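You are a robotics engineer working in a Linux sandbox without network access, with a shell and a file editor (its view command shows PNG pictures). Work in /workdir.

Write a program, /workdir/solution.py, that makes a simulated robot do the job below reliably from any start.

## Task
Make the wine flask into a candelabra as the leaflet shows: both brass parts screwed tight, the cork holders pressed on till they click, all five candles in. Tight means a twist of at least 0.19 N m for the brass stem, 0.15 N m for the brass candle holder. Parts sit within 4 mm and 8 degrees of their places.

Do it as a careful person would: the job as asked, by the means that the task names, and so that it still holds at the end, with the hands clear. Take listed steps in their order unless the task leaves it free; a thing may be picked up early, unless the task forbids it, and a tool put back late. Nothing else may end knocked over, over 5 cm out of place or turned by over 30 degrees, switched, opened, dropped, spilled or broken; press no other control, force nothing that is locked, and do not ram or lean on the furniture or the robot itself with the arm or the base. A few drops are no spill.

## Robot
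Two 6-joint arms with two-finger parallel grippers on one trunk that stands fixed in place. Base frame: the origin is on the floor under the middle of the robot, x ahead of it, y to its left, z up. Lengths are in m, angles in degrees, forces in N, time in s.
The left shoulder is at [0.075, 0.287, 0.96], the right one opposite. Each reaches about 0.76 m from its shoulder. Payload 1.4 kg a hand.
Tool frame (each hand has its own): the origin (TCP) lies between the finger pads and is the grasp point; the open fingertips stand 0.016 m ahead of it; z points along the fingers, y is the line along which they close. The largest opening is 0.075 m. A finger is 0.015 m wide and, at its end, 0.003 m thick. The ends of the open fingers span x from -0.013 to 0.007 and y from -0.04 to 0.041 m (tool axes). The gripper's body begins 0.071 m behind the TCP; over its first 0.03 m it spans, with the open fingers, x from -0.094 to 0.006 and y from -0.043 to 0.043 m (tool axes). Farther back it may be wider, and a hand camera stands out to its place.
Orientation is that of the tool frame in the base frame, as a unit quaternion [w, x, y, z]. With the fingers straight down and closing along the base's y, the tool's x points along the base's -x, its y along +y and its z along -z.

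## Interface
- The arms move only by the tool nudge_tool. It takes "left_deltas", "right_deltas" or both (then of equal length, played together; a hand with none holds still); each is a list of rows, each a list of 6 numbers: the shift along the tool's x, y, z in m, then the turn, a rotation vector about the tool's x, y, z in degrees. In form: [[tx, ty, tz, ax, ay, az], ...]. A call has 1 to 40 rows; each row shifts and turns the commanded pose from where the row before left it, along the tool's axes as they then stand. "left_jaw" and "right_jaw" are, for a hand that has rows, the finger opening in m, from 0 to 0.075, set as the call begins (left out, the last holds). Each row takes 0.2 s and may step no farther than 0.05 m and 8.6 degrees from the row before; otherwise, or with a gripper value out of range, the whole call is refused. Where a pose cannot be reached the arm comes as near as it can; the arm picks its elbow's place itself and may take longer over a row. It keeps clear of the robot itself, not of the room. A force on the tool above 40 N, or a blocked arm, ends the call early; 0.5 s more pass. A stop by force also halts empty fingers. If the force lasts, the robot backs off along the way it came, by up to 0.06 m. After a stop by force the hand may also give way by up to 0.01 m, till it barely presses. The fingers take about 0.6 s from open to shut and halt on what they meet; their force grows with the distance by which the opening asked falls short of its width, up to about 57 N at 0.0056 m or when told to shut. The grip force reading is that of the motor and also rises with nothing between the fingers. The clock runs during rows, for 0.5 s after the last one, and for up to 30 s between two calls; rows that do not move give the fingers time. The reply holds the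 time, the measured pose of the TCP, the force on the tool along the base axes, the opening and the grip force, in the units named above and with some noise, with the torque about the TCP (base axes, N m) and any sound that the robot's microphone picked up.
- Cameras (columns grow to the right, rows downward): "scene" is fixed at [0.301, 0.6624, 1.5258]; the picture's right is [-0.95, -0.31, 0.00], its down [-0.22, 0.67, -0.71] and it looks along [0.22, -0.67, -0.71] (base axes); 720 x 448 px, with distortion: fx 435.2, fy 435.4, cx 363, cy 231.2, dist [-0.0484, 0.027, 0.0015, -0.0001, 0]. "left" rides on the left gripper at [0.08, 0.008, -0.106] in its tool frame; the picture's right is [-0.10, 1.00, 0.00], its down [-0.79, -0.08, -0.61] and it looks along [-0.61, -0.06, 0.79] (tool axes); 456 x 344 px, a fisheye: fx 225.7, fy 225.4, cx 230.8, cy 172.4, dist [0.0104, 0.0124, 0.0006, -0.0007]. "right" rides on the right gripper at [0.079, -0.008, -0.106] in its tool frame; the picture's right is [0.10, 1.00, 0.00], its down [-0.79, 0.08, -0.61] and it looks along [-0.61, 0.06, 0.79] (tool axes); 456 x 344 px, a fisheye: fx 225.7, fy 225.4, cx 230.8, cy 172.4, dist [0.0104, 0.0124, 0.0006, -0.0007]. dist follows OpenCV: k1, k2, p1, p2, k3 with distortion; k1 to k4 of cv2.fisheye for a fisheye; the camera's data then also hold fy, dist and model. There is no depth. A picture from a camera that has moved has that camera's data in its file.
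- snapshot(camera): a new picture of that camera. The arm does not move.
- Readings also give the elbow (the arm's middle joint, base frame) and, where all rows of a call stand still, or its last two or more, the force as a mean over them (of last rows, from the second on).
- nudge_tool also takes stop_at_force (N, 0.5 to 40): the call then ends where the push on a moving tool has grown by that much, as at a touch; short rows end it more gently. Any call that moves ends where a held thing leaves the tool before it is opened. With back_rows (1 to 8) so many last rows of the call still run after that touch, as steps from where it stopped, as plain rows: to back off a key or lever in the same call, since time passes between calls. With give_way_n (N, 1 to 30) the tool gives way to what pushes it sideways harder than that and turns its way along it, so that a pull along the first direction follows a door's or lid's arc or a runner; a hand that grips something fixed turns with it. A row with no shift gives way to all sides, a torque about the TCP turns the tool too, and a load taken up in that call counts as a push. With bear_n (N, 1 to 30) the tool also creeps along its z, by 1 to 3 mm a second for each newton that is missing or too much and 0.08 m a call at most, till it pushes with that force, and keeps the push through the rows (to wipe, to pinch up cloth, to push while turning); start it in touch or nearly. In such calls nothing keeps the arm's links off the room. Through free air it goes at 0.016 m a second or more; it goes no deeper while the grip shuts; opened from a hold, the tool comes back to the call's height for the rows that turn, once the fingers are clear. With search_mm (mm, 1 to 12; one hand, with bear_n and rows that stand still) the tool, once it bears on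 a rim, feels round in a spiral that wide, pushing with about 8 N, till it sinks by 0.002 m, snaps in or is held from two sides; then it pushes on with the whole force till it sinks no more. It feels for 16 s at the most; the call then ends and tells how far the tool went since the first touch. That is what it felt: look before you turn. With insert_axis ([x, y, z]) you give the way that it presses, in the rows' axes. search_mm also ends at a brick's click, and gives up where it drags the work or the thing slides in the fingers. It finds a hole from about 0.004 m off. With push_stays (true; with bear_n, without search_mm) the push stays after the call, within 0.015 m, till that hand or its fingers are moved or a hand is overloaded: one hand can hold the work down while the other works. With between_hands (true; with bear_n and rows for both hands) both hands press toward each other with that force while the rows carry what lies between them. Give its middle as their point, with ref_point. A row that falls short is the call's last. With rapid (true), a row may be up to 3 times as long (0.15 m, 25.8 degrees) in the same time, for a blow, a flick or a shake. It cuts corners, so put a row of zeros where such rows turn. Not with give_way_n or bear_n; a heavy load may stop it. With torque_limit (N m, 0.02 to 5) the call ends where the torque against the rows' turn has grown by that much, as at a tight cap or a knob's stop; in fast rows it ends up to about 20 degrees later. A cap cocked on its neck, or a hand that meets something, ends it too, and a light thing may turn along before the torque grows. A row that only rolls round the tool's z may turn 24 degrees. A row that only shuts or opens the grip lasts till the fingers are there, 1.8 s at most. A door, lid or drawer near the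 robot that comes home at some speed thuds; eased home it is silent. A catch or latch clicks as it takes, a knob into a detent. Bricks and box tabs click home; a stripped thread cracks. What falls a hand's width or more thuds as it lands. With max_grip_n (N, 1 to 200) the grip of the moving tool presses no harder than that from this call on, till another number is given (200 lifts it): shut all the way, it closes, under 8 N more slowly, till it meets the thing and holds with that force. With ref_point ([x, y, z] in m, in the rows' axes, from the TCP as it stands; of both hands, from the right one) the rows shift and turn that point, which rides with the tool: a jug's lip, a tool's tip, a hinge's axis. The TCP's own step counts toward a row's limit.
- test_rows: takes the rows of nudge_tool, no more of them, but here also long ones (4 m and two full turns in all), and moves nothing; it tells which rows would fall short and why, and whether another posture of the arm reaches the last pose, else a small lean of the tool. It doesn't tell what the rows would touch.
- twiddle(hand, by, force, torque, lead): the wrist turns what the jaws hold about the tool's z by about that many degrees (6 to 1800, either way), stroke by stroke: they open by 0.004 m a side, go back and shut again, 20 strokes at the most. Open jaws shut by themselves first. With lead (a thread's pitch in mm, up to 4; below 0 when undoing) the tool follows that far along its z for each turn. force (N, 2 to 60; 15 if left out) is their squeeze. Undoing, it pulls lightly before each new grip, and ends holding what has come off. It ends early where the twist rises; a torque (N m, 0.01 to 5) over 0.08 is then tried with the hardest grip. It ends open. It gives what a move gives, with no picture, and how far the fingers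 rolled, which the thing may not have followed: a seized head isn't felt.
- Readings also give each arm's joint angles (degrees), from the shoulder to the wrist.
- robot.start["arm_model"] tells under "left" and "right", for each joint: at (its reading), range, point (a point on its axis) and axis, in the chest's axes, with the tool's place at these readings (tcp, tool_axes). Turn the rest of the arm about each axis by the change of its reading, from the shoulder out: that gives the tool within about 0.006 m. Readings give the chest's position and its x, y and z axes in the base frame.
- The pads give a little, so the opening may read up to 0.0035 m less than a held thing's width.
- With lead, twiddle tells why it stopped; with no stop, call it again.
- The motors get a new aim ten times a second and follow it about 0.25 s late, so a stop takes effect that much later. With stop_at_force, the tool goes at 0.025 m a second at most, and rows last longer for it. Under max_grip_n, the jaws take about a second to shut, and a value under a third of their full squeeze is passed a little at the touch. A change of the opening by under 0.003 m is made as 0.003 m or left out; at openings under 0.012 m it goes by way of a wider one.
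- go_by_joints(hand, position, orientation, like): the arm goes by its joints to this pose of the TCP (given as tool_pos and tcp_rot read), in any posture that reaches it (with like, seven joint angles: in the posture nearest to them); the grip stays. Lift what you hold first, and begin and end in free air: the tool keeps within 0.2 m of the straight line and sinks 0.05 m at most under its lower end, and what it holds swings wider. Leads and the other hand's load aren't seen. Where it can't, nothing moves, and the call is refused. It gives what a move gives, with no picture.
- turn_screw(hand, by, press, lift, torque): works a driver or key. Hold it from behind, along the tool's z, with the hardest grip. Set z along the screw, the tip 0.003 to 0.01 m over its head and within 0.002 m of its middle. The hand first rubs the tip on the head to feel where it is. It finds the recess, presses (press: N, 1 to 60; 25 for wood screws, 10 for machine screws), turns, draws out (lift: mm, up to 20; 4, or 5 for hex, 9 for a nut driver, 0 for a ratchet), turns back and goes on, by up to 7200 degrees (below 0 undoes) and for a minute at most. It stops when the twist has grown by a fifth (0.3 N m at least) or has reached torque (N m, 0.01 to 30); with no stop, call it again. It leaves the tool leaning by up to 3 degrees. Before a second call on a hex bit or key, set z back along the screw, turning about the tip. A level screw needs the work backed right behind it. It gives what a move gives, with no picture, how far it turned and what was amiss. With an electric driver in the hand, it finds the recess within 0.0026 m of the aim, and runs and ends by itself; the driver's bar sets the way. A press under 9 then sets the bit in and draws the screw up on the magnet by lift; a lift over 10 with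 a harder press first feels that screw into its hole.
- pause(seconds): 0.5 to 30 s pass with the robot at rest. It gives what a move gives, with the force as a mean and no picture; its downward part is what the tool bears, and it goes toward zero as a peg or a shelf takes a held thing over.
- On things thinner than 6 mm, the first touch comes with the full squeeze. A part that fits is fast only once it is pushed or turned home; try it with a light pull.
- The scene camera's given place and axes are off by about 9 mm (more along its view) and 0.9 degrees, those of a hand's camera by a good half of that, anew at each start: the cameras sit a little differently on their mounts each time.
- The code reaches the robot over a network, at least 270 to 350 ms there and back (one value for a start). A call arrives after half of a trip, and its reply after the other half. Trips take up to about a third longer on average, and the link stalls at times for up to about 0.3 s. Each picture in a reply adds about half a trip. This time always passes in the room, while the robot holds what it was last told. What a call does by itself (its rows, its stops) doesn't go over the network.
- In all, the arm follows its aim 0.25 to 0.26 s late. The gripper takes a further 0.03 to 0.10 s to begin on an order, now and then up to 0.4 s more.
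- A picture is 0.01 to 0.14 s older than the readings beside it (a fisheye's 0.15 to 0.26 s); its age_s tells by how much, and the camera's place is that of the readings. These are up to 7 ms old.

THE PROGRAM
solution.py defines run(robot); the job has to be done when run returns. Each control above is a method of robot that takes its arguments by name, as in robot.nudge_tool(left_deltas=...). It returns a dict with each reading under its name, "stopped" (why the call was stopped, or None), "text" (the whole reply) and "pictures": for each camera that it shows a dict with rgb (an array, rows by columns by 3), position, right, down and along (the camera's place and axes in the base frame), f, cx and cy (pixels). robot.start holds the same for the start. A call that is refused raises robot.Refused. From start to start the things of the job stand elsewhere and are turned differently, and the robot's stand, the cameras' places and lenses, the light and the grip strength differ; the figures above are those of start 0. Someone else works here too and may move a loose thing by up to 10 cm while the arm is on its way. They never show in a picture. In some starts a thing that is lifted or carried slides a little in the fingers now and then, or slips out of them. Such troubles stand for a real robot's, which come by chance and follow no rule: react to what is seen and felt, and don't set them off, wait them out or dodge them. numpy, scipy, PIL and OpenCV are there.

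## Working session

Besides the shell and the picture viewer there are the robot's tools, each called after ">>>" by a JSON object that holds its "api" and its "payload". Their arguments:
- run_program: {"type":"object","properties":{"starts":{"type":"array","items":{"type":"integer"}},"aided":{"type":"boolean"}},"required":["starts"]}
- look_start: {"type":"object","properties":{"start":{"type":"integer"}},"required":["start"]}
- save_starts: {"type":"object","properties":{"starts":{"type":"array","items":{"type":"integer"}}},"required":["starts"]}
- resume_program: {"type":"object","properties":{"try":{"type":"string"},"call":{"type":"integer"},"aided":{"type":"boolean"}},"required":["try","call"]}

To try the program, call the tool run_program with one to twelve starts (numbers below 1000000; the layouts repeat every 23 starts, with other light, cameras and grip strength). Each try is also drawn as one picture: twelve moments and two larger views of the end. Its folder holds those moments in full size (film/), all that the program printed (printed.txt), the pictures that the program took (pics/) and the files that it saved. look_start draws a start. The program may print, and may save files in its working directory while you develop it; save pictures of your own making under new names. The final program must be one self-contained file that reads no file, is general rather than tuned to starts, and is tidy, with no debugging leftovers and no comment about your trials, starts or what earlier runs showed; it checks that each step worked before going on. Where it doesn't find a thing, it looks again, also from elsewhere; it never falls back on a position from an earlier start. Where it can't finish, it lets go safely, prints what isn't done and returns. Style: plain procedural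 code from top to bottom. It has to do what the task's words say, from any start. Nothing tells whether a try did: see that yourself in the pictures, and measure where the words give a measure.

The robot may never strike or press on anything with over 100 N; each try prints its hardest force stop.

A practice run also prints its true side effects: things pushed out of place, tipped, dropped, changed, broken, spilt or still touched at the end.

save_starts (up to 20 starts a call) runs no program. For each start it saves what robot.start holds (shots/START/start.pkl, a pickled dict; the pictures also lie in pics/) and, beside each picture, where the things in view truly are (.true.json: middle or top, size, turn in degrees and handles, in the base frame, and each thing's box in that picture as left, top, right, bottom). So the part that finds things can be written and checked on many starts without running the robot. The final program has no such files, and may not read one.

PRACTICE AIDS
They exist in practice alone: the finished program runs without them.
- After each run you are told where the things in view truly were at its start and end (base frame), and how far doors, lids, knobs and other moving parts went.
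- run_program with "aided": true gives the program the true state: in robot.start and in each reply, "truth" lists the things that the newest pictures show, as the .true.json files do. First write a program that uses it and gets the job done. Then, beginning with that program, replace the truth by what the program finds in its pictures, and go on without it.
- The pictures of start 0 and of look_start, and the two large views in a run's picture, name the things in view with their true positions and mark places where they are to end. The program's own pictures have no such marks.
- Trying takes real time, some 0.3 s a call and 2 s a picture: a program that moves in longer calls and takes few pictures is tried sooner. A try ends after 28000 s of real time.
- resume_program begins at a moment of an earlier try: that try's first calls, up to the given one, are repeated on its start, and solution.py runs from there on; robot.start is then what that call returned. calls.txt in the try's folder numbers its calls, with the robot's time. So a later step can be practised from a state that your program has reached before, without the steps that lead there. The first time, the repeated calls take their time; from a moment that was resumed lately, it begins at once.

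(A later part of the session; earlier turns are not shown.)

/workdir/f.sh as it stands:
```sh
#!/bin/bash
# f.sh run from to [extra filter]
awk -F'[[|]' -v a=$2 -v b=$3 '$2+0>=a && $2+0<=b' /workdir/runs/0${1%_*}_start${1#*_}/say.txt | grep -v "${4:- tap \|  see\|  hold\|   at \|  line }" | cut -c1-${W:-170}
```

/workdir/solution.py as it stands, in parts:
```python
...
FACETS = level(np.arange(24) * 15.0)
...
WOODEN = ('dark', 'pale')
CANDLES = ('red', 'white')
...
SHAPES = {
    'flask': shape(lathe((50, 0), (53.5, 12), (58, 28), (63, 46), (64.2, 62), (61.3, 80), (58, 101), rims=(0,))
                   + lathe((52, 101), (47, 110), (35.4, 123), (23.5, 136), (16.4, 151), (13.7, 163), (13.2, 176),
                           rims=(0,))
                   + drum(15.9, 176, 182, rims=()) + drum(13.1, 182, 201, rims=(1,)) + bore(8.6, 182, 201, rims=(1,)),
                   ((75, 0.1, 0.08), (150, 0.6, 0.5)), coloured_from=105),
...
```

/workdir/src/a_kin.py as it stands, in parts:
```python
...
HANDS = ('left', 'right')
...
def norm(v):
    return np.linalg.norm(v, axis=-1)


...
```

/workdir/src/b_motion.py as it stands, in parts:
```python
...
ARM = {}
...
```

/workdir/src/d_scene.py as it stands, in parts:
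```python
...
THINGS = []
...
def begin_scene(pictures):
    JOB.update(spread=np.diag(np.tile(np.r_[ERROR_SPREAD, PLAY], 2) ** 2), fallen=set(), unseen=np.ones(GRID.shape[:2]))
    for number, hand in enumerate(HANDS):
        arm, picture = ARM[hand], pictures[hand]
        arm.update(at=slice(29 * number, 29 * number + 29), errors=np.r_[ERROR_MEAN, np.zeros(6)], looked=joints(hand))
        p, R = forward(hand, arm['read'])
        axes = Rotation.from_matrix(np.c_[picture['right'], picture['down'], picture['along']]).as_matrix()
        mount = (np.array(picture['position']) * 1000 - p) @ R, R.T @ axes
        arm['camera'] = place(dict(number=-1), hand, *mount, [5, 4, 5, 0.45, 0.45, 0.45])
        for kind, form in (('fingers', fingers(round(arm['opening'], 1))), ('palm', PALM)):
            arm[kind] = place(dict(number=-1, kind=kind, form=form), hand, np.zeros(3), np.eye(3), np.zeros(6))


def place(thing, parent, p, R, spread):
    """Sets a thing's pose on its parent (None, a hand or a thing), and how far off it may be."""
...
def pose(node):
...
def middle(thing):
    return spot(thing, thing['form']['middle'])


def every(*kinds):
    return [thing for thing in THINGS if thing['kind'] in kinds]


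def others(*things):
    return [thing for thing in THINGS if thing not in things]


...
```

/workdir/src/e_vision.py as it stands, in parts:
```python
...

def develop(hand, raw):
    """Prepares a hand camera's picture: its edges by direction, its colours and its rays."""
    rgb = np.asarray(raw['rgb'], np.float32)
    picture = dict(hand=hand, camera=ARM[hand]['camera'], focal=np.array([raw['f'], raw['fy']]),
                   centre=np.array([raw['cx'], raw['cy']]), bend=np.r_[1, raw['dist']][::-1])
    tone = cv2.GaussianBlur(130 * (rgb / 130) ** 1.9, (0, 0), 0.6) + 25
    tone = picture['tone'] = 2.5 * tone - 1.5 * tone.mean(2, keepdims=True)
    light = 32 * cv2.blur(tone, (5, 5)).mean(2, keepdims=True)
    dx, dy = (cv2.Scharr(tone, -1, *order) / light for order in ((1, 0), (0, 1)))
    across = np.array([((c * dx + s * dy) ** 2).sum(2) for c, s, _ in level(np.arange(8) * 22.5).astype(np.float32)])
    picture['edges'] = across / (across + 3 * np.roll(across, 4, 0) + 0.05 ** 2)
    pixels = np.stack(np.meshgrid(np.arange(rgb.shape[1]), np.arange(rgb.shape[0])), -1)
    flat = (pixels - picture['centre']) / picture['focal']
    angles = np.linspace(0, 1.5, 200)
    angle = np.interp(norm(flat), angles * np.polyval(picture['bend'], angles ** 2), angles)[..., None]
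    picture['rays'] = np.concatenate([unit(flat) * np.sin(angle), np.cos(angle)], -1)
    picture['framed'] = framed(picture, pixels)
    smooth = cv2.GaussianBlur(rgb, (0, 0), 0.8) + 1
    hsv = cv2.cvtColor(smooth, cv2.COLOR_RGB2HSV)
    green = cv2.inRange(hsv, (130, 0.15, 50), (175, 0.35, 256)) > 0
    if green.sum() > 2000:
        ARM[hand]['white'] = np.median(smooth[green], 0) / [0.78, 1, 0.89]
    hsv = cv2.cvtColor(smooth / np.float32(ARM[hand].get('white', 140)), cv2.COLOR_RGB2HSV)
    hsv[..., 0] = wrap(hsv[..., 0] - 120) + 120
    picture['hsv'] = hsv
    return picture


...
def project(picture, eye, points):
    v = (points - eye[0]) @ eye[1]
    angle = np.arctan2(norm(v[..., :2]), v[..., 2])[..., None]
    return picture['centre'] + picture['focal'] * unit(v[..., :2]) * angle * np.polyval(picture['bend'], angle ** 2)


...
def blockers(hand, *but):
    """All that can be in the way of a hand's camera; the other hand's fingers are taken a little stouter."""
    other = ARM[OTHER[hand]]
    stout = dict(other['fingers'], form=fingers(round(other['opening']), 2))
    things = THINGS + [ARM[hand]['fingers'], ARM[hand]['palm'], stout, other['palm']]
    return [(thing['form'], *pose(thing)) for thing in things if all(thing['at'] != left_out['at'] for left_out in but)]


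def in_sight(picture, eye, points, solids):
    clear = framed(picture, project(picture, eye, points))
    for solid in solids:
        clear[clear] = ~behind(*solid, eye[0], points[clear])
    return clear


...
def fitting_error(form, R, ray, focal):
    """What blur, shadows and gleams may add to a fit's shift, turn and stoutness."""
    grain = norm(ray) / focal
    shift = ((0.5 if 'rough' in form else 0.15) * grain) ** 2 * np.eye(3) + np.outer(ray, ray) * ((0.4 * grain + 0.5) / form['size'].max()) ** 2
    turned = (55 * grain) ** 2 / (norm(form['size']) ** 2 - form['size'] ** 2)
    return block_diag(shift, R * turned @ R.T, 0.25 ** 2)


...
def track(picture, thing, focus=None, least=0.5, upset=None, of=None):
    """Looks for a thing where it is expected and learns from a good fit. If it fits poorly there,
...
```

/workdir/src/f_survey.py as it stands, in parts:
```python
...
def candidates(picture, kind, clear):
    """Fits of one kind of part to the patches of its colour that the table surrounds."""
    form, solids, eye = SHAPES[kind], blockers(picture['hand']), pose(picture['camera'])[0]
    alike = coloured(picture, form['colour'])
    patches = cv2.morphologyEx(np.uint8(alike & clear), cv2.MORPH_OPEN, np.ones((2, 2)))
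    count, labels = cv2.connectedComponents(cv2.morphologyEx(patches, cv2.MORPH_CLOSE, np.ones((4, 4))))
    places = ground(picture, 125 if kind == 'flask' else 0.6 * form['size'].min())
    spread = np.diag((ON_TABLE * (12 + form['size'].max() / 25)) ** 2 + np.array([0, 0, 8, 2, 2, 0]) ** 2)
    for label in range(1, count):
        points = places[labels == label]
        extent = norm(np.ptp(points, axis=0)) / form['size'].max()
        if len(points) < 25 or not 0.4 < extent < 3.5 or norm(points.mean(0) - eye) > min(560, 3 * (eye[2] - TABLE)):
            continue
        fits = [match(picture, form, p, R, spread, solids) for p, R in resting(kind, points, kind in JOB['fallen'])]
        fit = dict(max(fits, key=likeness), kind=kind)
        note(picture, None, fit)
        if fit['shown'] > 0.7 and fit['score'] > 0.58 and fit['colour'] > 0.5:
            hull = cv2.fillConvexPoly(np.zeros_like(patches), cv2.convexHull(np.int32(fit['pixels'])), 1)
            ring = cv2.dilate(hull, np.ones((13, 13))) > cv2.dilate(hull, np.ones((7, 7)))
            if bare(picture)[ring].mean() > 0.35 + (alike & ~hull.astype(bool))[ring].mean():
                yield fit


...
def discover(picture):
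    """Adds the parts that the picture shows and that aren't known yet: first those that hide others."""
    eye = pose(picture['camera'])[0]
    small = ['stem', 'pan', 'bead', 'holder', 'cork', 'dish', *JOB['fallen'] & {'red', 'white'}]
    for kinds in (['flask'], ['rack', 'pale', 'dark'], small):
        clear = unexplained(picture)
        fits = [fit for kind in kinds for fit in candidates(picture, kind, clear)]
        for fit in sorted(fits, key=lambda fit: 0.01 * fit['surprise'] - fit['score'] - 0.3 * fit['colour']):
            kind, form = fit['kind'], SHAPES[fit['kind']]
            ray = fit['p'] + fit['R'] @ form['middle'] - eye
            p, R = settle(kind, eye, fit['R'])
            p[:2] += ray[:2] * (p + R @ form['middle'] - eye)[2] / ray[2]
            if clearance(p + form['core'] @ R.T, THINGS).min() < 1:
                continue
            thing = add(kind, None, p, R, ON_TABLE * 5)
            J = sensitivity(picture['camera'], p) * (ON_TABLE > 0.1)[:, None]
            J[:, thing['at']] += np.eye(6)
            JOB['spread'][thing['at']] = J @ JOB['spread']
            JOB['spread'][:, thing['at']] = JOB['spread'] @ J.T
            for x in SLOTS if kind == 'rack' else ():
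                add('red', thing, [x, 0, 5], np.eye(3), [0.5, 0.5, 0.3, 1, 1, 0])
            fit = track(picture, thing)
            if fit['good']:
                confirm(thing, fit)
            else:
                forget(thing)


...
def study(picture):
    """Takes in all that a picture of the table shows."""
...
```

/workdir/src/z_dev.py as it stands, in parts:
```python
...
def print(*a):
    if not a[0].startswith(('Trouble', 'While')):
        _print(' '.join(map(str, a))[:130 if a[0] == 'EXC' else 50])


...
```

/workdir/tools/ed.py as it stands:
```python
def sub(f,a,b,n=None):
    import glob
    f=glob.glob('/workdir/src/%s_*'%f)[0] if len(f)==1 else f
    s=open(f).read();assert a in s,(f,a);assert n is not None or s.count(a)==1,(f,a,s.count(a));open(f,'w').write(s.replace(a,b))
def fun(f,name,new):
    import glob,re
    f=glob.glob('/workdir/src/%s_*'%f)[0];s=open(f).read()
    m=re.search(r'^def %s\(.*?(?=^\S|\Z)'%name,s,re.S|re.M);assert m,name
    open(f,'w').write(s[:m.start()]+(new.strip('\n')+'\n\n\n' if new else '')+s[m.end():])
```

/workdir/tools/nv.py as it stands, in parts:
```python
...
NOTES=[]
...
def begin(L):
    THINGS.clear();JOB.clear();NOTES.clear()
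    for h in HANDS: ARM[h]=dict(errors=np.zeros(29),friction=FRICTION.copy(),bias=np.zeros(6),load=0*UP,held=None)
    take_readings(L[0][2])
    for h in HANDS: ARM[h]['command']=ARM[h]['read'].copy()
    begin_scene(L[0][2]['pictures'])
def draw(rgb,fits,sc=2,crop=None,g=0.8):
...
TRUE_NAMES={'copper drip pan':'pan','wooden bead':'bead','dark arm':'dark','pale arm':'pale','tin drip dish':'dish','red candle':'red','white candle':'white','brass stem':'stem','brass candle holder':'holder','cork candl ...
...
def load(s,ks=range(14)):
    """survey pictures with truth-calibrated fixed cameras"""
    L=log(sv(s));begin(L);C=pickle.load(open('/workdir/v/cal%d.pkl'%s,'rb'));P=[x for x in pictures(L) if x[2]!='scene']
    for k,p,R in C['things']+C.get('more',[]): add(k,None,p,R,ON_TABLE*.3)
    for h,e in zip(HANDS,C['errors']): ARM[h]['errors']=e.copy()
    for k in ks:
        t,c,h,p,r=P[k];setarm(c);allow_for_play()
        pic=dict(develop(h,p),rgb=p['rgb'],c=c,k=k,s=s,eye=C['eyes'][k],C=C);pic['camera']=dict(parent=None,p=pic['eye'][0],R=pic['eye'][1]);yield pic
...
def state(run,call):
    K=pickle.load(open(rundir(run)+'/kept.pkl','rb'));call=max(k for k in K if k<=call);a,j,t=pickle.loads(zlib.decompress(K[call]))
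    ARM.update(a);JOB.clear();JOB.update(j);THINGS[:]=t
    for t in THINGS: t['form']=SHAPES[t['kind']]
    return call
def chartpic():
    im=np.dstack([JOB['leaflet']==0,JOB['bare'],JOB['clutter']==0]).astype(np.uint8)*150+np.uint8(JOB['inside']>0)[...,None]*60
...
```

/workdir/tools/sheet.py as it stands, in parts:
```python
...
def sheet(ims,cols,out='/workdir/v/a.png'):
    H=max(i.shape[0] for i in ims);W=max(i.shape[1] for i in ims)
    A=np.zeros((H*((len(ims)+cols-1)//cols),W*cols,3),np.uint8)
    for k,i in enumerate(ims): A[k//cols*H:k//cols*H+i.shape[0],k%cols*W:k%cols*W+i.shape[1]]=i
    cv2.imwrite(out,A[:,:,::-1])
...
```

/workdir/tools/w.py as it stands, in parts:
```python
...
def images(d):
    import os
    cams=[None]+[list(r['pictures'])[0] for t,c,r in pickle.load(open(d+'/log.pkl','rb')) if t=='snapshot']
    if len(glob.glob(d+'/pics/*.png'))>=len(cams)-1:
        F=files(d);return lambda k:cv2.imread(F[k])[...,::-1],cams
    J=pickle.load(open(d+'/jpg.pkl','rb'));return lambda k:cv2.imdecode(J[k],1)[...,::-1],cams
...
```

View /workdir/v/a.png

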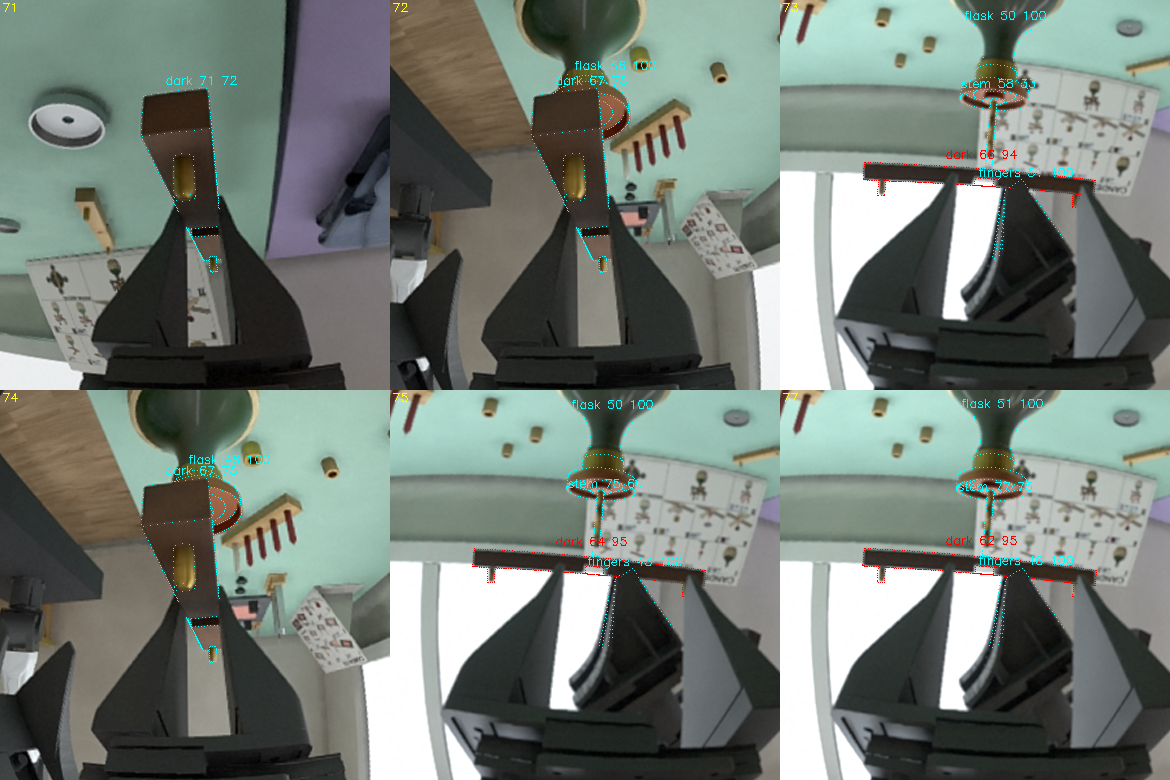

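```bash
cd /workdir && tail -qn1 runs/041*/say.txt; ./f.sh 41_27 0 5000 | grep "TROUBLE\|CLEARING\|STEP\|search\|surplus\|FOUND\|shift\|TEXT" | cut -c1-150 | head -90
```

```text
[1525|462] real 4065.78 cpu 273.65 robot 4167.60
[1460|493] real 4500.88 cpu 208.52 robot 2898.60
[1794|594] real 5252.38 cpu 233.23 robot 3528.40
[1700|505] real 5055.17 cpu 203.15 robot 3374.20
[1372|432] real 4272.72 cpu 177.20 robot 2712.80
[1742|513] real 5128.59 cpu 207.84 robot 3352.70
[1093|296] real 3535.05 cpu 169.08 robot 2382.00
[1566|501] real 4604.19 cpu 207.64 robot 3124.20
[1539|474] real 4613.29 cpu 199.44 robot 2973.80
[1984|611] real 5912.04 cpu 231.49 robot 3684.30
[1835|565] real 5134.15 cpu 252.44 robot 4353.20
[1608|487] real 4785.24 cpu 204.11 robot 3097.00
[34|10] STEP stand the flask within reach
[34|10] search ['pale', 'dark', 'dish'] [ 610. -405.  740.]
[37|11] search ['pale', 'dark', 'dish'] [ 575. -495.  740.]
[40|12] search ['pale', 'dark', 'dish'] [ 740. -150.  740.]
[40|12] search ['pale', 'dark', 'dish'] [ 755. -255.  740.]
[43|13] shift dish 8.98 12
[64|21] shift pan 14.71 12
[113|35] STEP lay out the parts
[113|35] search ['pale', 'dark', 'dish'] [ 610. -325.  740.]
[117|36] search ['pale', 'dark', 'dish'] [ 525. -565.  740.]
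[120|37] search ['pale', 'dark', 'dish'] [ 585. -215.  740.]
[123|38] search ['pale', 'dark', 'dish'] [ 280. -305.  740.]
[126|39] search ['pale', 'dark', 'dish'] [ 575. -425.  740.]
[129|40] search ['pale', 'dark', 'dish'] [255. -65. 740.]
[132|41] search ['pale', 'dark', 'dish'] [ 385. -250.  740.]
[135|42] search ['pale', 'dark', 'dish'] [ 380. -350.  740.]
[138|43] STEP put the brass stem on
[178|61] STEP screw the brass stem tight
[241|69] STEP put the copper pan on
[279|87] STEP put the dark arm on
[279|87] search ['dark'] [ 555. -220.  740.]
[283|88] search ['dark'] [ 625. -570.  740.]
[286|89] search ['dark'] [ 420. -550.  740.]
[289|90] search ['dark'] [235. 280. 740.]
[292|91] search ['dark'] [ 510. -475.  740.]
[295|92] search ['dark'] [ 260. -290.  740.]
[298|93] search ['dark'] [655. -75. 740.]
[301|94] search ['dark'] [ 385. -250.  740.]
[304|95] search ['dark'] [ 615. -325.  740.]
[307|96] search ['dark'] [ 405. -395.  740.]
[310|97] search ['dark'] [330. 300. 740.]
[313|98] search ['dark'] [ 580. -415.  740.]
[316|99] search ['dark'] [ 330. -320.  740.]
[319|100] search ['dark'] [410. 115. 740.]
[355|115] STEP put the pale arm across it
[355|115] search ['pale'] [ 385. -255.  740.]
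[358|116] search ['pale'] [ 515. -475.  740.]
[361|117] search ['pale'] [210. 130. 740.]
[364|118] search ['pale'] [ 420. -400.  740.]
[367|119] search ['pale'] [ 610. -315.  740.]
[370|120] search ['pale'] [ 275. -300.  740.]
[373|121] search ['pale'] [225. 295. 740.]
[376|122] search ['pale'] [265. 415. 740.]
[379|123] search ['pale'] [430. 505. 740.]
[382|124] search ['pale'] [690. 360. 740.]
[385|125] search ['pale'] [665. 485. 740.]
[388|126] search ['pale'] [595. 495. 740.]
[391|127] search ['pale'] [750. 480. 740.]
[391|127] search ['pale'] [310. 490. 740.]
[394|128] search ['pale'] [600. 495. 740.]
[397|129] TROUBLE no pale arm was found 
[463|157] STEP put the bead on
[519|175] STEP put the middle drip dish on
[588|197] TROUBLE the drip dish and its seat cannot be seen 
[615|205] TROUBLE the drip dish is not where it was 
[626|207] search ['dish'] [565. 360. 740.]
[629|208] search ['dish'] [455. 315. 740.]
[632|209] search ['dish'] [595. 215. 740.]
[635|210] search ['dish'] [735. 455. 740.]
[635|210] search ['dish'] [365. 405. 740.]
[698|227] STEP put the brass holder on
[744|245] STEP screw the brass holder tight
[895|263] STEP see where the pegs are
[901|265] STEP put a drip dish on a peg
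[901|265] search ['dish'] [735. 455. 740.]
[904|266] search ['dish'] [460. 190. 740.]
[913|269] TROUBLE the drip dish is not where it was 
[924|271] search ['dish'] [580. 375. 740.]
[927|272] search ['dish'] [600. 265. 740.]
[930|273] search ['dish'] [495. 430. 740.]
[933|274] search ['dish'] [695. 405. 740.]
[936|275] search ['dish'] [360. 430. 740.]
[992|294] STEP put a drip dish on a peg
[992|294] search ['dish'] [260. 435. 740.]
[995|295] search ['dish'] [625. 195. 740.]
[998|296] search ['dish'] [270. -60. 740.]
[999|296] TEXT ['the right forearm leant on something, up to 8 N']
[999|296] TROUBLE the right arm was stopped: something is in its way 
[1000|296] TEXT ['the right forearm leant on something, up to 6 N']
[1000|296] CLEARING the left arm was stopped: something is in its way 
[1001|296] TEXT ['the right forearm leant on something, up to 6 N']
[1001|296] CLEARING the right arm was stopped: something is in its way 
[1002|296] TEXT ['the right forearm leant on something, up to 6 N']
[1002|296] CLEARING the right arm was stopped: something is in its way 
[1008|298] search ['dish'] [455. 465. 740.]
[1011|299] search ['dish'] [ 290. -395.  740.]
[1014|300] search ['dish'] [ 250. -515.  740.]
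[1017|301] search ['dish'] [ 625. -385.  740.]
[1020|302] search ['dish'] [645. 395. 740.]
[1058|319] STEP put a drip dish on a peg
```

```bash
cd /workdir && ./py tools/w.py "41_27:1,2,3,4,5,7" 0.95 3; python3 - <<'P'
import sys;sys.path.insert(0,'/workdir/tools')
from nv import *
from w import images
import os
for run in sorted(glob.glob('/workdir/runs/041*')):
    get,cams=images(run);s=run.split('start')[1]+' '
    for k in 1,6:
        rgb=cv2.GaussianBlur(np.float32(get(k)),(0,0),.8)+1;hsv=cv2.cvtColor(rgb,cv2.COLOR_RGB2HSV)
        g=cv2.inRange(hsv,(110,.08,50),(200,.45,256))>0;g2=cv2.inRange(hsv,(130,.15,50),(175,.35,256))>0
        s+='%s %s %d %d | '%(cams[k][0],np.median(hsv[g],0),g.sum(),g2.sum())
    state('41_'+run.split('start')[1],40);print(s,[a['white'].round() for a in ARM.values()])
P
```

```text
Traceback (most recent call last):
  File "<stdin>", line 11, in <module>
KeyError: 'white'
```

View /workdir/v/a.png

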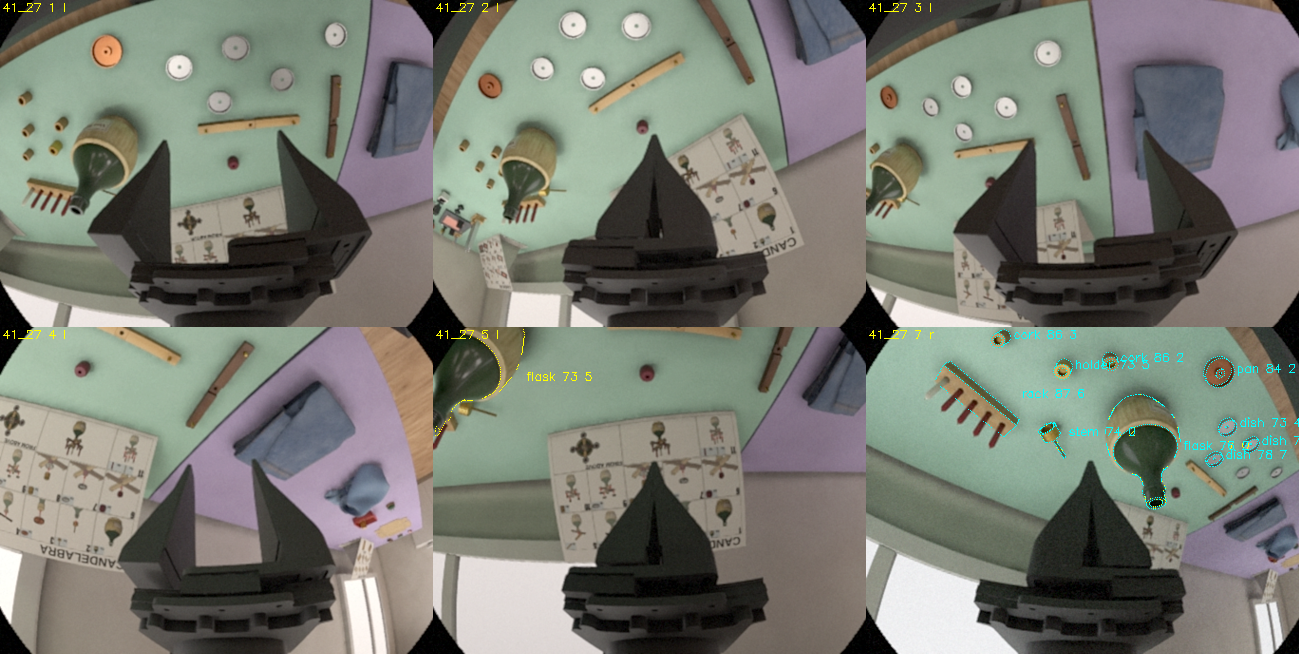

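>>> {"api": "save_starts", "payload": {"starts": [100,101,102,103,104,105,106,107,108,109,110,111,112,113,114,115,116,117,118,119]}}

```text
shots/100: start.pkl, pics/000_scene.true.json, pics/000_right.true.json, pics/000_left.true.json
shots/101: start.pkl, pics/000_scene.true.json, pics/000_right.true.json, pics/000_left.true.json
shots/102: start.pkl, pics/000_scene.true.json, pics/000_right.true.json, pics/000_left.true.json
shots/103: start.pkl, pics/000_scene.true.json, pics/000_right.true.json, pics/000_left.true.json
shots/104: start.pkl, pics/000_scene.true.json, pics/000_right.true.json, pics/000_left.true.json
shots/105: start.pkl, pics/000_scene.true.json, pics/000_right.true.json, pics/000_left.true.json
shots/106: start.pkl, pics/000_scene.true.json, pics/000_right.true.json, pics/000_left.true.json
shots/107: start.pkl, pics/000_scene.true.json, pics/000_right.true.json, pics/000_left.true.json
shots/108: start.pkl, pics/000_scene.true.json, pics/000_right.true.json, pics/000_left.true.json
shots/109: start.pkl, pics/000_scene.true.json, pics/000_right.true.json, pics/000_left.true.json
shots/110: start.pkl, pics/000_scene.true.json, pics/000_right.true.json, pics/000_left.true.json
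shots/111: start.pkl, pics/000_scene.true.json, pics/000_right.true.json, pics/000_left.true.json
shots/112: start.pkl, pics/000_scene.true.json, pics/000_right.true.json, pics/000_left.true.json
shots/113: start.pkl, pics/000_scene.true.json, pics/000_right.true.json, pics/000_left.true.json
shots/114: start.pkl, pics/000_scene.true.json, pics/000_right.true.json, pics/000_left.true.json
shots/115: start.pkl, pics/000_scene.true.json, pics/000_right.true.json, pics/000_left.true.json
shots/116: start.pkl, pics/000_scene.true.json, pics/000_right.true.json, pics/000_left.true.json
shots/117: start.pkl, pics/000_scene.true.json, pics/000_right.true.json, pics/000_left.true.json
shots/118: start.pkl, pics/000_scene.true.json, pics/000_right.true.json, pics/000_left.true.json
shots/119: start.pkl, pics/000_scene.true.json, pics/000_right.true.json, pics/000_left.true.json
```

>>> {"api": "save_starts", "payload": {"starts": [120,121,122,123,124,125,126,127,128,129,130,131,132,133,134,135,136,137,138,27]}}

```text
shots/120: start.pkl, pics/000_scene.true.json, pics/000_right.true.json, pics/000_left.true.json
shots/121: start.pkl, pics/000_scene.true.json, pics/000_right.true.json, pics/000_left.true.json
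shots/122: start.pkl, pics/000_scene.true.json, pics/000_right.true.json, pics/000_left.true.json
shots/123: start.pkl, pics/000_scene.true.json, pics/000_right.true.json, pics/000_left.true.json
shots/124: start.pkl, pics/000_scene.true.json, pics/000_right.true.json, pics/000_left.true.json
shots/125: start.pkl, pics/000_scene.true.json, pics/000_right.true.json, pics/000_left.true.json
shots/126: start.pkl, pics/000_scene.true.json, pics/000_right.true.json, pics/000_left.true.json
shots/127: start.pkl, pics/000_scene.true.json, pics/000_right.true.json, pics/000_left.true.json
shots/128: start.pkl, pics/000_scene.true.json, pics/000_right.true.json, pics/000_left.true.json
shots/129: start.pkl, pics/000_scene.true.json, pics/000_right.true.json, pics/000_left.true.json
shots/130: start.pkl, pics/000_scene.true.json, pics/000_right.true.json, pics/000_left.true.json
shots/131: start.pkl, pics/000_scene.true.json, pics/000_right.true.json, pics/000_left.true.json
shots/132: start.pkl, pics/000_scene.true.json, pics/000_right.true.json, pics/000_left.true.json
shots/133: start.pkl, pics/000_scene.true.json, pics/000_right.true.json, pics/000_left.true.json
shots/134: start.pkl, pics/000_scene.true.json, pics/000_right.true.json, pics/000_left.true.json
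shots/135: start.pkl, pics/000_scene.true.json, pics/000_right.true.json, pics/000_left.true.json
shots/136: start.pkl, pics/000_scene.true.json, pics/000_right.true.json, pics/000_left.true.json
shots/137: start.pkl, pics/000_scene.true.json, pics/000_right.true.json, pics/000_left.true.json
shots/138: start.pkl, pics/000_scene.true.json, pics/000_right.true.json, pics/000_left.true.json
shots/27: start.pkl, pics/000_scene.true.json, pics/000_right.true.json, pics/000_left.true.json
```

```bash
cd /workdir && cat > tools/wb.py <<'P'
from nv import *
rows=[];ims=[]
for d in sorted(glob.glob('/workdir/shots/*'),key=lambda d:int(d.split('/')[-1])):
    try: S=pickle.load(open(d+'/start.pkl','rb'))
    except Exception: continue
    for h in HANDS:
        raw=np.float32(S['pictures'][h]['rgb']);rgb=cv2.GaussianBlur(raw,(0,0),.8)+1;hsv=cv2.cvtColor(rgb,cv2.COLOR_RGB2HSV)
        g=cv2.inRange(hsv,(90,.08,60),(200,.5,256))>0;g2=cv2.inRange(hsv,(130,.15,50),(175,.35,256))>0
        m=np.median(rgb[g],0);noise=np.median(abs(raw+1-rgb)[g])
        rows.append((*cv2.cvtColor(m[None,None],cv2.COLOR_RGB2HSV)[0,0],m[0]/m[1],m[2]/m[1],noise,g.sum()/1000,g2.sum()/g.sum(),int(d.split('/')[-1])));ims.append(np.uint8(raw))
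R=np.array(rows);print(len(R));print(np.percentile(R[:,:8],[0,2,10,50,90,98,100],axis=0))
pick=[R[:,0].argmin(),R[:,0].argmax(),R[:,1].argmin(),R[:,1].argmax(),R[:,2].argmin(),R[:,2].argmax(),R[:,5].argmax(),R[:,7].argsort()[1]];print(R[pick])
sheet([cv2.resize(ims[i],None,fx=.7,fy=.7,interpolation=cv2.INTER_AREA) for i in pick],4)
P
./py tools/wb.py
```

```text
132
[[ 92.18   0.15  86.06   0.73   0.81   0.38  22.73   0.  ]
 [124.45   0.18 123.41   0.74   0.84   0.39  35.96   0.01]
 [138.38   0.19 131.15   0.76   0.86   0.42  44.71   0.87]
 [147.5    0.21 150.02   0.79   0.89   0.64  59.68   0.91]
 [157.82   0.24 164.56   0.81   0.91   1.06  76.14   0.95]
 [160.73   0.26 173.69   0.83   0.92   1.2   90.76   0.96]
 [166.61   0.27 189.18   0.9    0.94   1.22  97.39   0.96]]
[[ 92.18   0.19 154.6    0.9    0.81   0.61  22.73   0.   110.  ]
 [166.61   0.26 152.93   0.74   0.94   0.6   62.91   0.87 113.  ]
 [122.9    0.15 127.72   0.85   0.86   0.82  33.51   0.    23.  ]
 [162.33   0.27 112.48   0.73   0.92   0.38  63.93   0.88 127.  ]
 [137.69   0.2   86.06   0.8    0.86   0.42  26.16   0.96 130.  ]
 [158.96   0.23 189.18   0.77   0.92   0.78  62.45   0.94 133.  ]
 [149.13   0.22 153.23   0.78   0.89   1.22  63.95   0.88 111.  ]
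 [103.74   0.16 153.94   0.88   0.84   0.8   56.13   0.   111.  ]]
```

View /workdir/v/a.png

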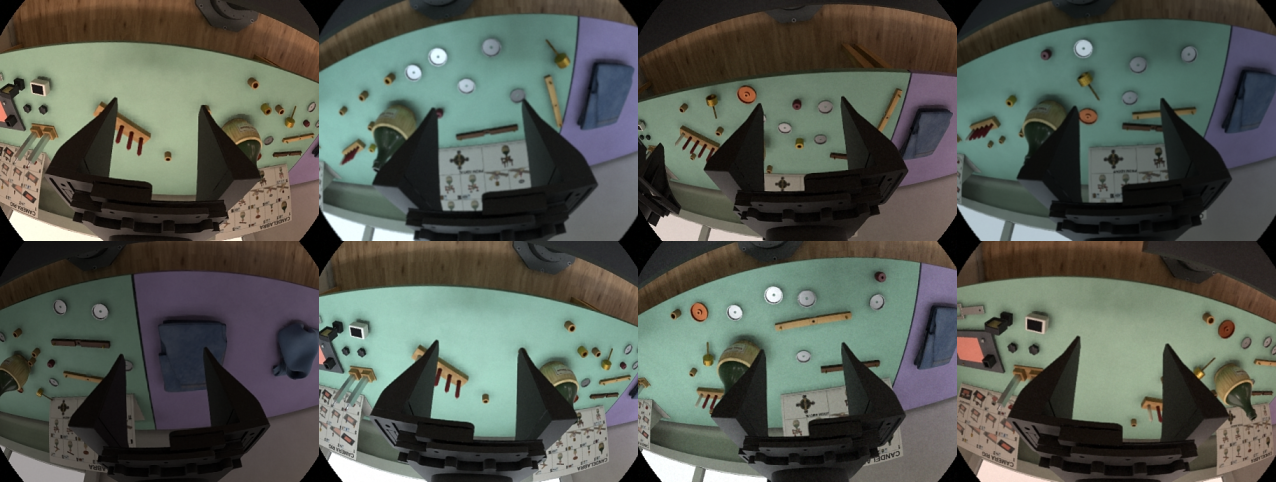

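```bash
cd /workdir && ./py - <<'P'
from ed import *
sub('e',"""    smooth = cv2.GaussianBlur(rgb, (0, 0), 0.8) + 1
    hsv = cv2.cvtColor(smooth, cv2.COLOR_RGB2HSV)
    green = cv2.inRange(hsv, (130, 0.15, 50), (175, 0.35, 256)) > 0
    if green.sum() > 2000:
        ARM[hand]['white'] = np.median(smooth[green], 0) / [0.78, 1, 0.89]
    hsv = cv2.cvtColor(smooth / np.float32(ARM[hand].get('white', 140)), cv2.COLOR_RGB2HSV)
""","""    smooth = cv2.GaussianBlur(rgb, (0, 0), 0.8) + 1
    balance(ARM[hand], smooth, (130, 0.15, 50), (175, 0.35, 300))
    hsv = cv2.cvtColor(smooth / ARM[hand]['white'], cv2.COLOR_RGB2HSV)
""")
sub('e',"def develop(","""def balance(arm, rgb, *table_colour):
    \"\"\"Tells from the green table how white looks to an arm's camera.\"\"\"
    table = cv2.inRange(cv2.cvtColor(rgb / arm['cast'], cv2.COLOR_RGB2HSV), *table_colour) > 0
    if table.sum() > 2000:
        arm['white'] = np.median(rgb[table], 0) / np.float32([0.78, 1, 0.89])


def develop(""")
sub('d',"        arm['camera'] = place(","""        arm.update(cast=1, white=np.full(3, 140, np.float32))
        balance(arm, np.float32(picture['rgb']), (55, 0.08, 60), (200, 0.45, 300))
        arm['cast'] = arm['white'] / arm['white'][1]
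        arm['camera'] = place(""")
sub('tools/nv.py',"    for t in THINGS: t['form']=SHAPES[t['kind']]\n","    for t in THINGS: t['form']=SHAPES[t['kind']]\n    for a in ARM.values(): a.setdefault('white',np.float32([150,140,135]));a.setdefault('cast',a['white']/a['white'][1])\n")
sub('e',"R * turned @ R.T, 0.25 ** 2)","R * turned @ R.T, 0.4 ** 2)")
P
cat shots/110/pics/000_left.true.json | head -c 600; cat > tools/sh.py <<'P'
# discovery in the start pictures
from nv import *
import nv,json
nv.say=lambda *a:None
tot=0;bad=0
for d in sorted(glob.glob('/workdir/shots/*'),key=lambda d:int(d.split('/')[-1]))[int(sys.argv[1])::2]:
    S=pickle.load(open(d+'/start.pkl','rb'));begin([(0,0,S)]);T={}
    for c in 'left','right','scene':
        J=json.load(open(d+'/pics/000_%s.true.json'%c))
        for x in (J if isinstance(J,list) else J['things']):
            if x['name'] in TRUE_NAMES: T[tuple(x['centre'])]=TRUE_NAMES[x['name']]
    P=[develop(h,S['pictures'][h]) for h in HANDS]
    for p in P: study(p)
    out=[]
    for c,k in T.items():
        c=np.array(c)*1e3
        if k in CANDLES: continue
        near=[t for t in THINGS if norm(middle(t)-c)<45 and t['kind']==k]
        ring=c+FACETS*(100 if k in WOODEN else 45)
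        vis=[p['hand'][0] for p in P if in_sight(p,pose(p['camera']),ring,blockers(p['hand'],*others(*every('flask')))).all() and norm(c-pose(p['camera'])[0])<450]
        tot+=bool(vis)
        if vis and not near: bad+=1;out.append('MISS %s %s %s'%(k,c[:2],vis))
    for t in THINGS:
        if t['kind'] in('pan','bead','stem','pale','dark','dish','holder') and not any(k==t['kind'] and norm(np.array(c)*1e3-middle(t))<50 for c,k in T.items()): out.append('FALSE %s %s'%(t['kind'],middle(t)[:2].round()))
    if out: print(d.split('/')[-1],[a['cast'] for a in ARM.values()],out)
print(tot,bad)
P
./py tools/sh.py 0 & ./py tools/sh.py 1; wait
```

```text
{"time_s": 0.0, "things": [{"name": "copper drip pan", "centre": [0.65, 0.015, 0.745], "size": [0.058, 0.058, 0.01], "yaw": 1.0, "tilt": 0, "foot_top_z": [0.74, 0.75], "box": [177, 219, 199, 235]}, {"name": "wooden bead", "centre": [0.447, 0.184, 0.752], "size": [0.026, 0.026, 0.024], "yaw": -23.0, "tilt": 0, "foot_top_z": [0.74, 0.764], "box": [237, 147, 251, 162]}, {"name": "dark arm", "centre": [0.63, 0.215, 0.753], "size": [0.2, 0.018, 0.026], "yaw": 92.0, "tilt": 0, "foot_top_z": [0.74, 0.766], "box": [223, 204, 294, 225]}, {"name": "pale arm", "centre": [0.528, 0.209, 0.753], "size": [0.1 [array([1.05, 1.  , 0.96], dtype=float32), array([1.02, 1.  , 0.99], dtype=float32)] ['FALSE dark [ 203. -118.]']
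5 [array([1.01, 1.  , 0.97], dtype=float32), array([1.02, 1.  , 0.99], dtype=float32)] ["MISS dish [342. 254.] ['l']"]
106 [array([1.03, 1.  , 0.98], dtype=float32), array([1.02, 1.  , 0.98], dtype=float32)] ["MISS dish [416. 224.] ['l']"]
112 [array([1.  , 1.  , 0.99], dtype=float32), array([1.01, 1.  , 0.98], dtype=float32)] ["MISS dish [359. 317.] ['l']"]
118 [array([1.01, 1.  , 0.99], dtype=float32), array([1.01, 1.  , 0.96], dtype=float32)] ["MISS dish [358. 269.] ['l']"]
120 [array([1.  , 1.  , 0.99], dtype=float32), array([0.99, 1.  , 1.02], dtype=float32)] ["MISS dish [342. 254.] ['l']"]
160 5
137 [array([0.99, 1.  , 1.01], dtype=float32), array([1.03, 1.  , 0.99], dtype=float32)] ["MISS dish [237. 188.] ['l']"]
145 1
```

```bash
cd /workdir && ./py - <<'P'
from nv import *
import nv
nv.say=lambda *a:None
ims=[]
for s,c in (5,(342,254)),(106,(416,224)),(112,(359,317)),(118,(358,269)),(120,(342,254)),(137,(237,188)):
    S=pickle.load(open('shots/%d/start.pkl'%s,'rb'));begin([(0,0,S)]);p=develop('left',S['pictures']['left']);study(p)
    x,y=project(p,pose(p['camera']),np.r_[c,745]).clip(70,[386,274])
    ims.append(draw(S['pictures']['left']['rgb'],[f for _,t,f in NOTES],2.5,(x-70,y-70,x+70,y+70)))
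sheet(ims,3)
P
```

```text
(no output)
```

View /workdir/v/a.png

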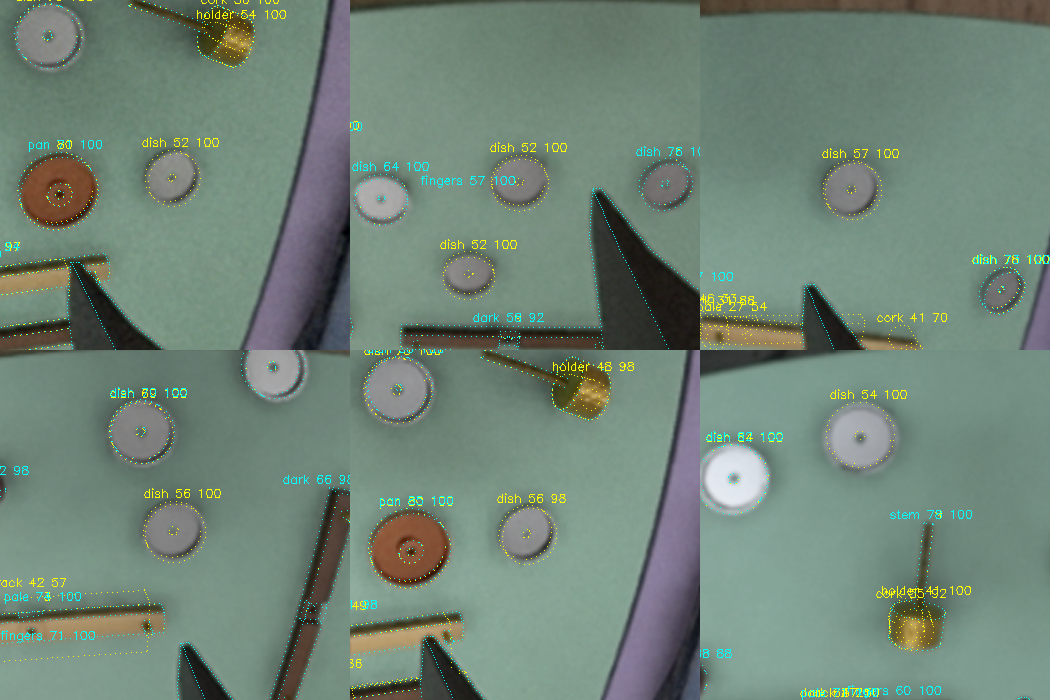

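```bash
cd /workdir && ./py - <<'P'
from ed import *
sub('f',"fit['score'] > 0.58 and fit['colour'] > 0.5:","fit['score'] > 0.58 - 0.1 * (kind == 'dish') and fit['colour'] > 0.5:")
sub('f',"            fit = track(picture, thing)\n","            fit = track(picture, thing, least=0.45)\n")
P
for s in 5 27 30 31 40 44 47 48 52 55 59 69; do echo "== $s"; grep "TROUBLE\|CLEARING" runs/041_start$s/say.txt | cut -c1-75 | head -8 | sed 's/TROUBLE//; s/the //' | tr '\n' ';'; echo; done
```

```text
== 5
[179|59]  brass stem is not where it was put ;[216|65]  left arm was stopped: something is in its way ;[217|65] CLEARING left arm was stopped: something is in its way ;[218|65] CLEARING right arm was stopped: something is in its way ;[219|65] CLEARING left arm was stopped: something is in its way ;[943|280]  drip dish and its seat cannot be seen ;
== 27
[397|129]  no pale arm was found ;[588|197]  drip dish and its seat cannot be seen ;[615|205]  drip dish is not where it was ;[913|269]  drip dish is not where it was ;[999|296]  right arm was stopped: something is in its way ;[1000|296] CLEARING left arm was stopped: something is in its way ;[1001|296] CLEARING right arm was stopped: something is in its way ;[1002|296] CLEARING right arm was stopped: something is in its way ;
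== 30
[1127|367]  cork holder is not where it was ;
== 31
[456|166]  pale arm does not go on ;[913|304]  drip dish is not where it was ;[1033|341]  right arm was stopped: something is in its way ;[1340|436]  cork holder was not caught ;
== 40
[256|79]  dark arm is not where it was ;[752|234]  no clear way for right arm ;[1077|335]  cork holder was not caught ;[1559|462]  red candle was not caught ;
== 44
[865|270]  cork holder is not where it was ;
== 47
[57|18]  cork holder is not where it was ;
== 48
[511|167]  brass holder is not where it was ;[874|249]  drip dish does not go down ;[1020|279]  drip dish and its seat cannot be seen ;[1026|280] CLEARING drip dish does not lie in the fingers as it should ;[1033|282]  a hand is not free ;[1038|283] CLEARING drip dish does not lie in the fingers as it should ;[1045|285]  a hand is not free ;[1050|286] CLEARING drip dish does not lie in the fingers as it should ;
== 52
[87|28]  right arm was stopped: stopped in row 13 (right hand): ;
== 55
[66|21]  right arm was stopped: stopped in row 9 (right hand): t;[696|225]  drip dish does not go on ;
== 59
[1446|447]  white candle did not stay on ;[1513|467]  no white candle was found ;[1576|487]  no white candle was found ;[1637|506]  no white candle was found ;[1702|526]  no white candle was found ;[1761|544]  no white candle was found ;[1827|565]  no white candle was found ;
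== 69
[154|51]  right arm was stopped: stopped in row 21 (right hand):;
```

```bash
cd /workdir && W=200 ./f.sh 41_5 100 222 " tap \|  see\|  hold" | tail -32; echo; W=260 ./f.sh 41_31 1025 1036 " tap \|  see\|  hold"; echo;  W=140 ./f.sh 41_31 1322 1341 "  see\|  hold"; echo; W=140 ./f.sh 41_40 744 753 "  see\|  hold"; echo; W=140 ./f.sh 41_40 1060 1078 "  see\|  hold"; echo;  W=140 ./f.sh 41_40 1540 1560 "  see\|  hold"
```

```text
[126|41]   got 42.80 [-0.5  0.4 -0.5]
[128|42] put dish [ 370. -300.  740.]
[137|45] fetch flask right [ 418. -154.  841.] pitch 25.00
[140|46]   at 50 [-2.5 -1.3 52.1] moved [-0.1  0.   0. ]
[142|47]   at 20 [-0.1 -0.1 21.9] moved [0. 0. 0.]
[144|48]   at 0.30 [-0.3  0.7  0.8] moved [-0.  0.  0.]
[145|48]   got 31.30 [-0.   0.6  0.7]
[147|49] put flask [400. -20. 740.]
[159|52] STEP lay out the parts
[159|52] STEP put the brass stem on
[159|52] shift stem 27.64 40
[159|52] fetch stem left [229. 245. 758.] pitch 20.00
[163|53]   at 50 [-1.4  0.8 46.4] moved [ 0.  -0.3  0. ]
[165|54]   at 20 [ 0.1  0.1 19.3] moved [ 0.  -0.1  0. ]
[167|55]   at 0.30 [-0.9 -0.2  0.3] moved [ 0. -0.  0.]
[168|55]   got 21.50 [-0.9 -0.2 -0.2]
[170|56] put stem [261. 353. 763.]
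[179|59] TROUBLE the brass stem is not where it was put 
[190|61] search ['stem'] [295. 355. 740.]
[193|62] bring stem 7.01
[193|62] fetch stem left [315. 397. 753.] pitch 39.00
[196|63]   at 50 [-0.2  0.6 47.8] moved [-0.1 -0.  -0. ]
[198|64]   at 20 [-2.7  1.6 40.8] moved [-0.  -0.1 -0. ]
[200|65]   at 0.30 [-8.8  6.8 37. ] moved [ 0.1 -0.1 -0. ]
[216|65] TEXT ['the left forearm leant on something, up to 30 N']
[216|65] TROUBLE the left arm was stopped: something is in its way 
[217|65] TEXT ['the left forearm leant on something, up to 30 N']
[217|65] CLEARING the left arm was stopped: something is in its way 
[218|65] TEXT ['the left forearm leant on something, up to 7 N']
[218|65] CLEARING the right arm was stopped: something is in its way 
[219|65] TEXT ['the left forearm leant on something, up to 6 N']
[219|65] CLEARING the left arm was stopped: something is in its way 

[1025|339]   down [ 0.  -0.2  2.1] [ 1.8  1.1 -0. ]
[1029|340]   ON dish l 0.66 0.87 0.94 False [-0.1  0.1  0.2] 0.30
[1030|341]   ON dish r 0.57 0.37 0.97 False [0.1 0.  0.2] 0.30
[1030|341] STEP put a drip dish on a peg
[1030|341] bring dish 5.48
[1030|341] fetch dish left [394.  84. 744.] pitch 45.00
[1031|341] TEXT ['right hand out of reach, approached as far as the arm can: row 29 (row 29: the arm would meet the other arm; short by 0.007 m and 1.0 degrees)']
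[1033|341] TEXT ['right hand out of reach, approached as far as the arm can: row 1 (row 1: the arm would meet the other arm; short by 0.022 m and 2.0 degrees)']
[1033|341] REFUSED it found no way there; nothing moved
[1033|341] TROUBLE the right arm was stopped: something is in its way 
[1036|341] TEXT ['left hand out of reach, approached as far as the arm can: row 1 (row 1: the arm would meet the other arm; short by 0.009 m and 2.0 degrees)']

[1324|436]     tap [-8.9 -1.6]
[1325|436]     tap [-5.1 -0.9]
[1326|436]     tap [ 1.9 -1.2]
[1327|436]     tap [4.8 0.1]
[1328|436]     tap [-5.9 -1.7]
[1329|436]     tap [-4.6 -1.4]
[1334|436]     tap [ 1.4 -0.3]
[1337|436]   got 0.00 [ 2.8  1.1 11.1]
[1340|436] TROUBLE the cork holder was not caught 

[744|231]   at 50 [-2.8  1.  48.9] moved [ 0.  0. -0.]
[746|232]   at 20 [-2.4  1.  19.6] moved [-0. -0. -0.]
[748|233]   at 0.30 [-1.1 -0.3  0.1] moved [-0. -0. -0.]
[749|233]   got 41.60 [-1.1 -0.4  0. ]
[752|234]   watch 5.18 241.00 10.00
[752|234] TROUBLE no clear way for the right arm 

[1060|335]     tap [ 9.8 -2.6]
[1061|335]     tap [ 9.4 -2.5]
[1062|335]     tap [ 9.7 -2.6]
[1063|335]     tap [ 9.7 -2.6]
[1066|335]     tap [ 8.3 -2.2]
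[1067|335]     tap [10.2 -2.8]
[1068|335]     tap [ 9.6 -2.6]
[1069|335]     tap [ 9.7 -1.7]
[1070|335]     tap [ 9.3 -1.6]
[1071|335]     tap [ 9.8 -1.7]
[1074|335]   got 0.00 [-10.4   1.7  -2.8]
[1077|335] TROUBLE the cork holder was not caught 

[1540|462]   at 0.30 [-8.3  3.8 -4.8] moved [-0.2  0.3  0.3]
[1541|462]     tap [ 8.4 -3.9]
[1542|462]     tap [10.9 -5. ]
[1543|462]     tap [13.7 -6.2]
[1544|462]     tap [15.7 -7.1]
[1545|462]     tap [17.  -7.5]
[1546|462]     tap [18.6 -8. ]
[1549|462]     tap [14.5 -5.9]
[1550|462]     tap [15.9 -6.5]
[1551|462]     tap [16.4 -6.8]
[1552|462]     tap [17.5 -7.2]
[1553|462]     tap [17.7 -7.3]
[1554|462]     tap [18.8 -7.8]
[1556|462]   got 0.00 [-22.5   9.4  -0.8]
[1559|462] TROUBLE the red candle was not caught 
```

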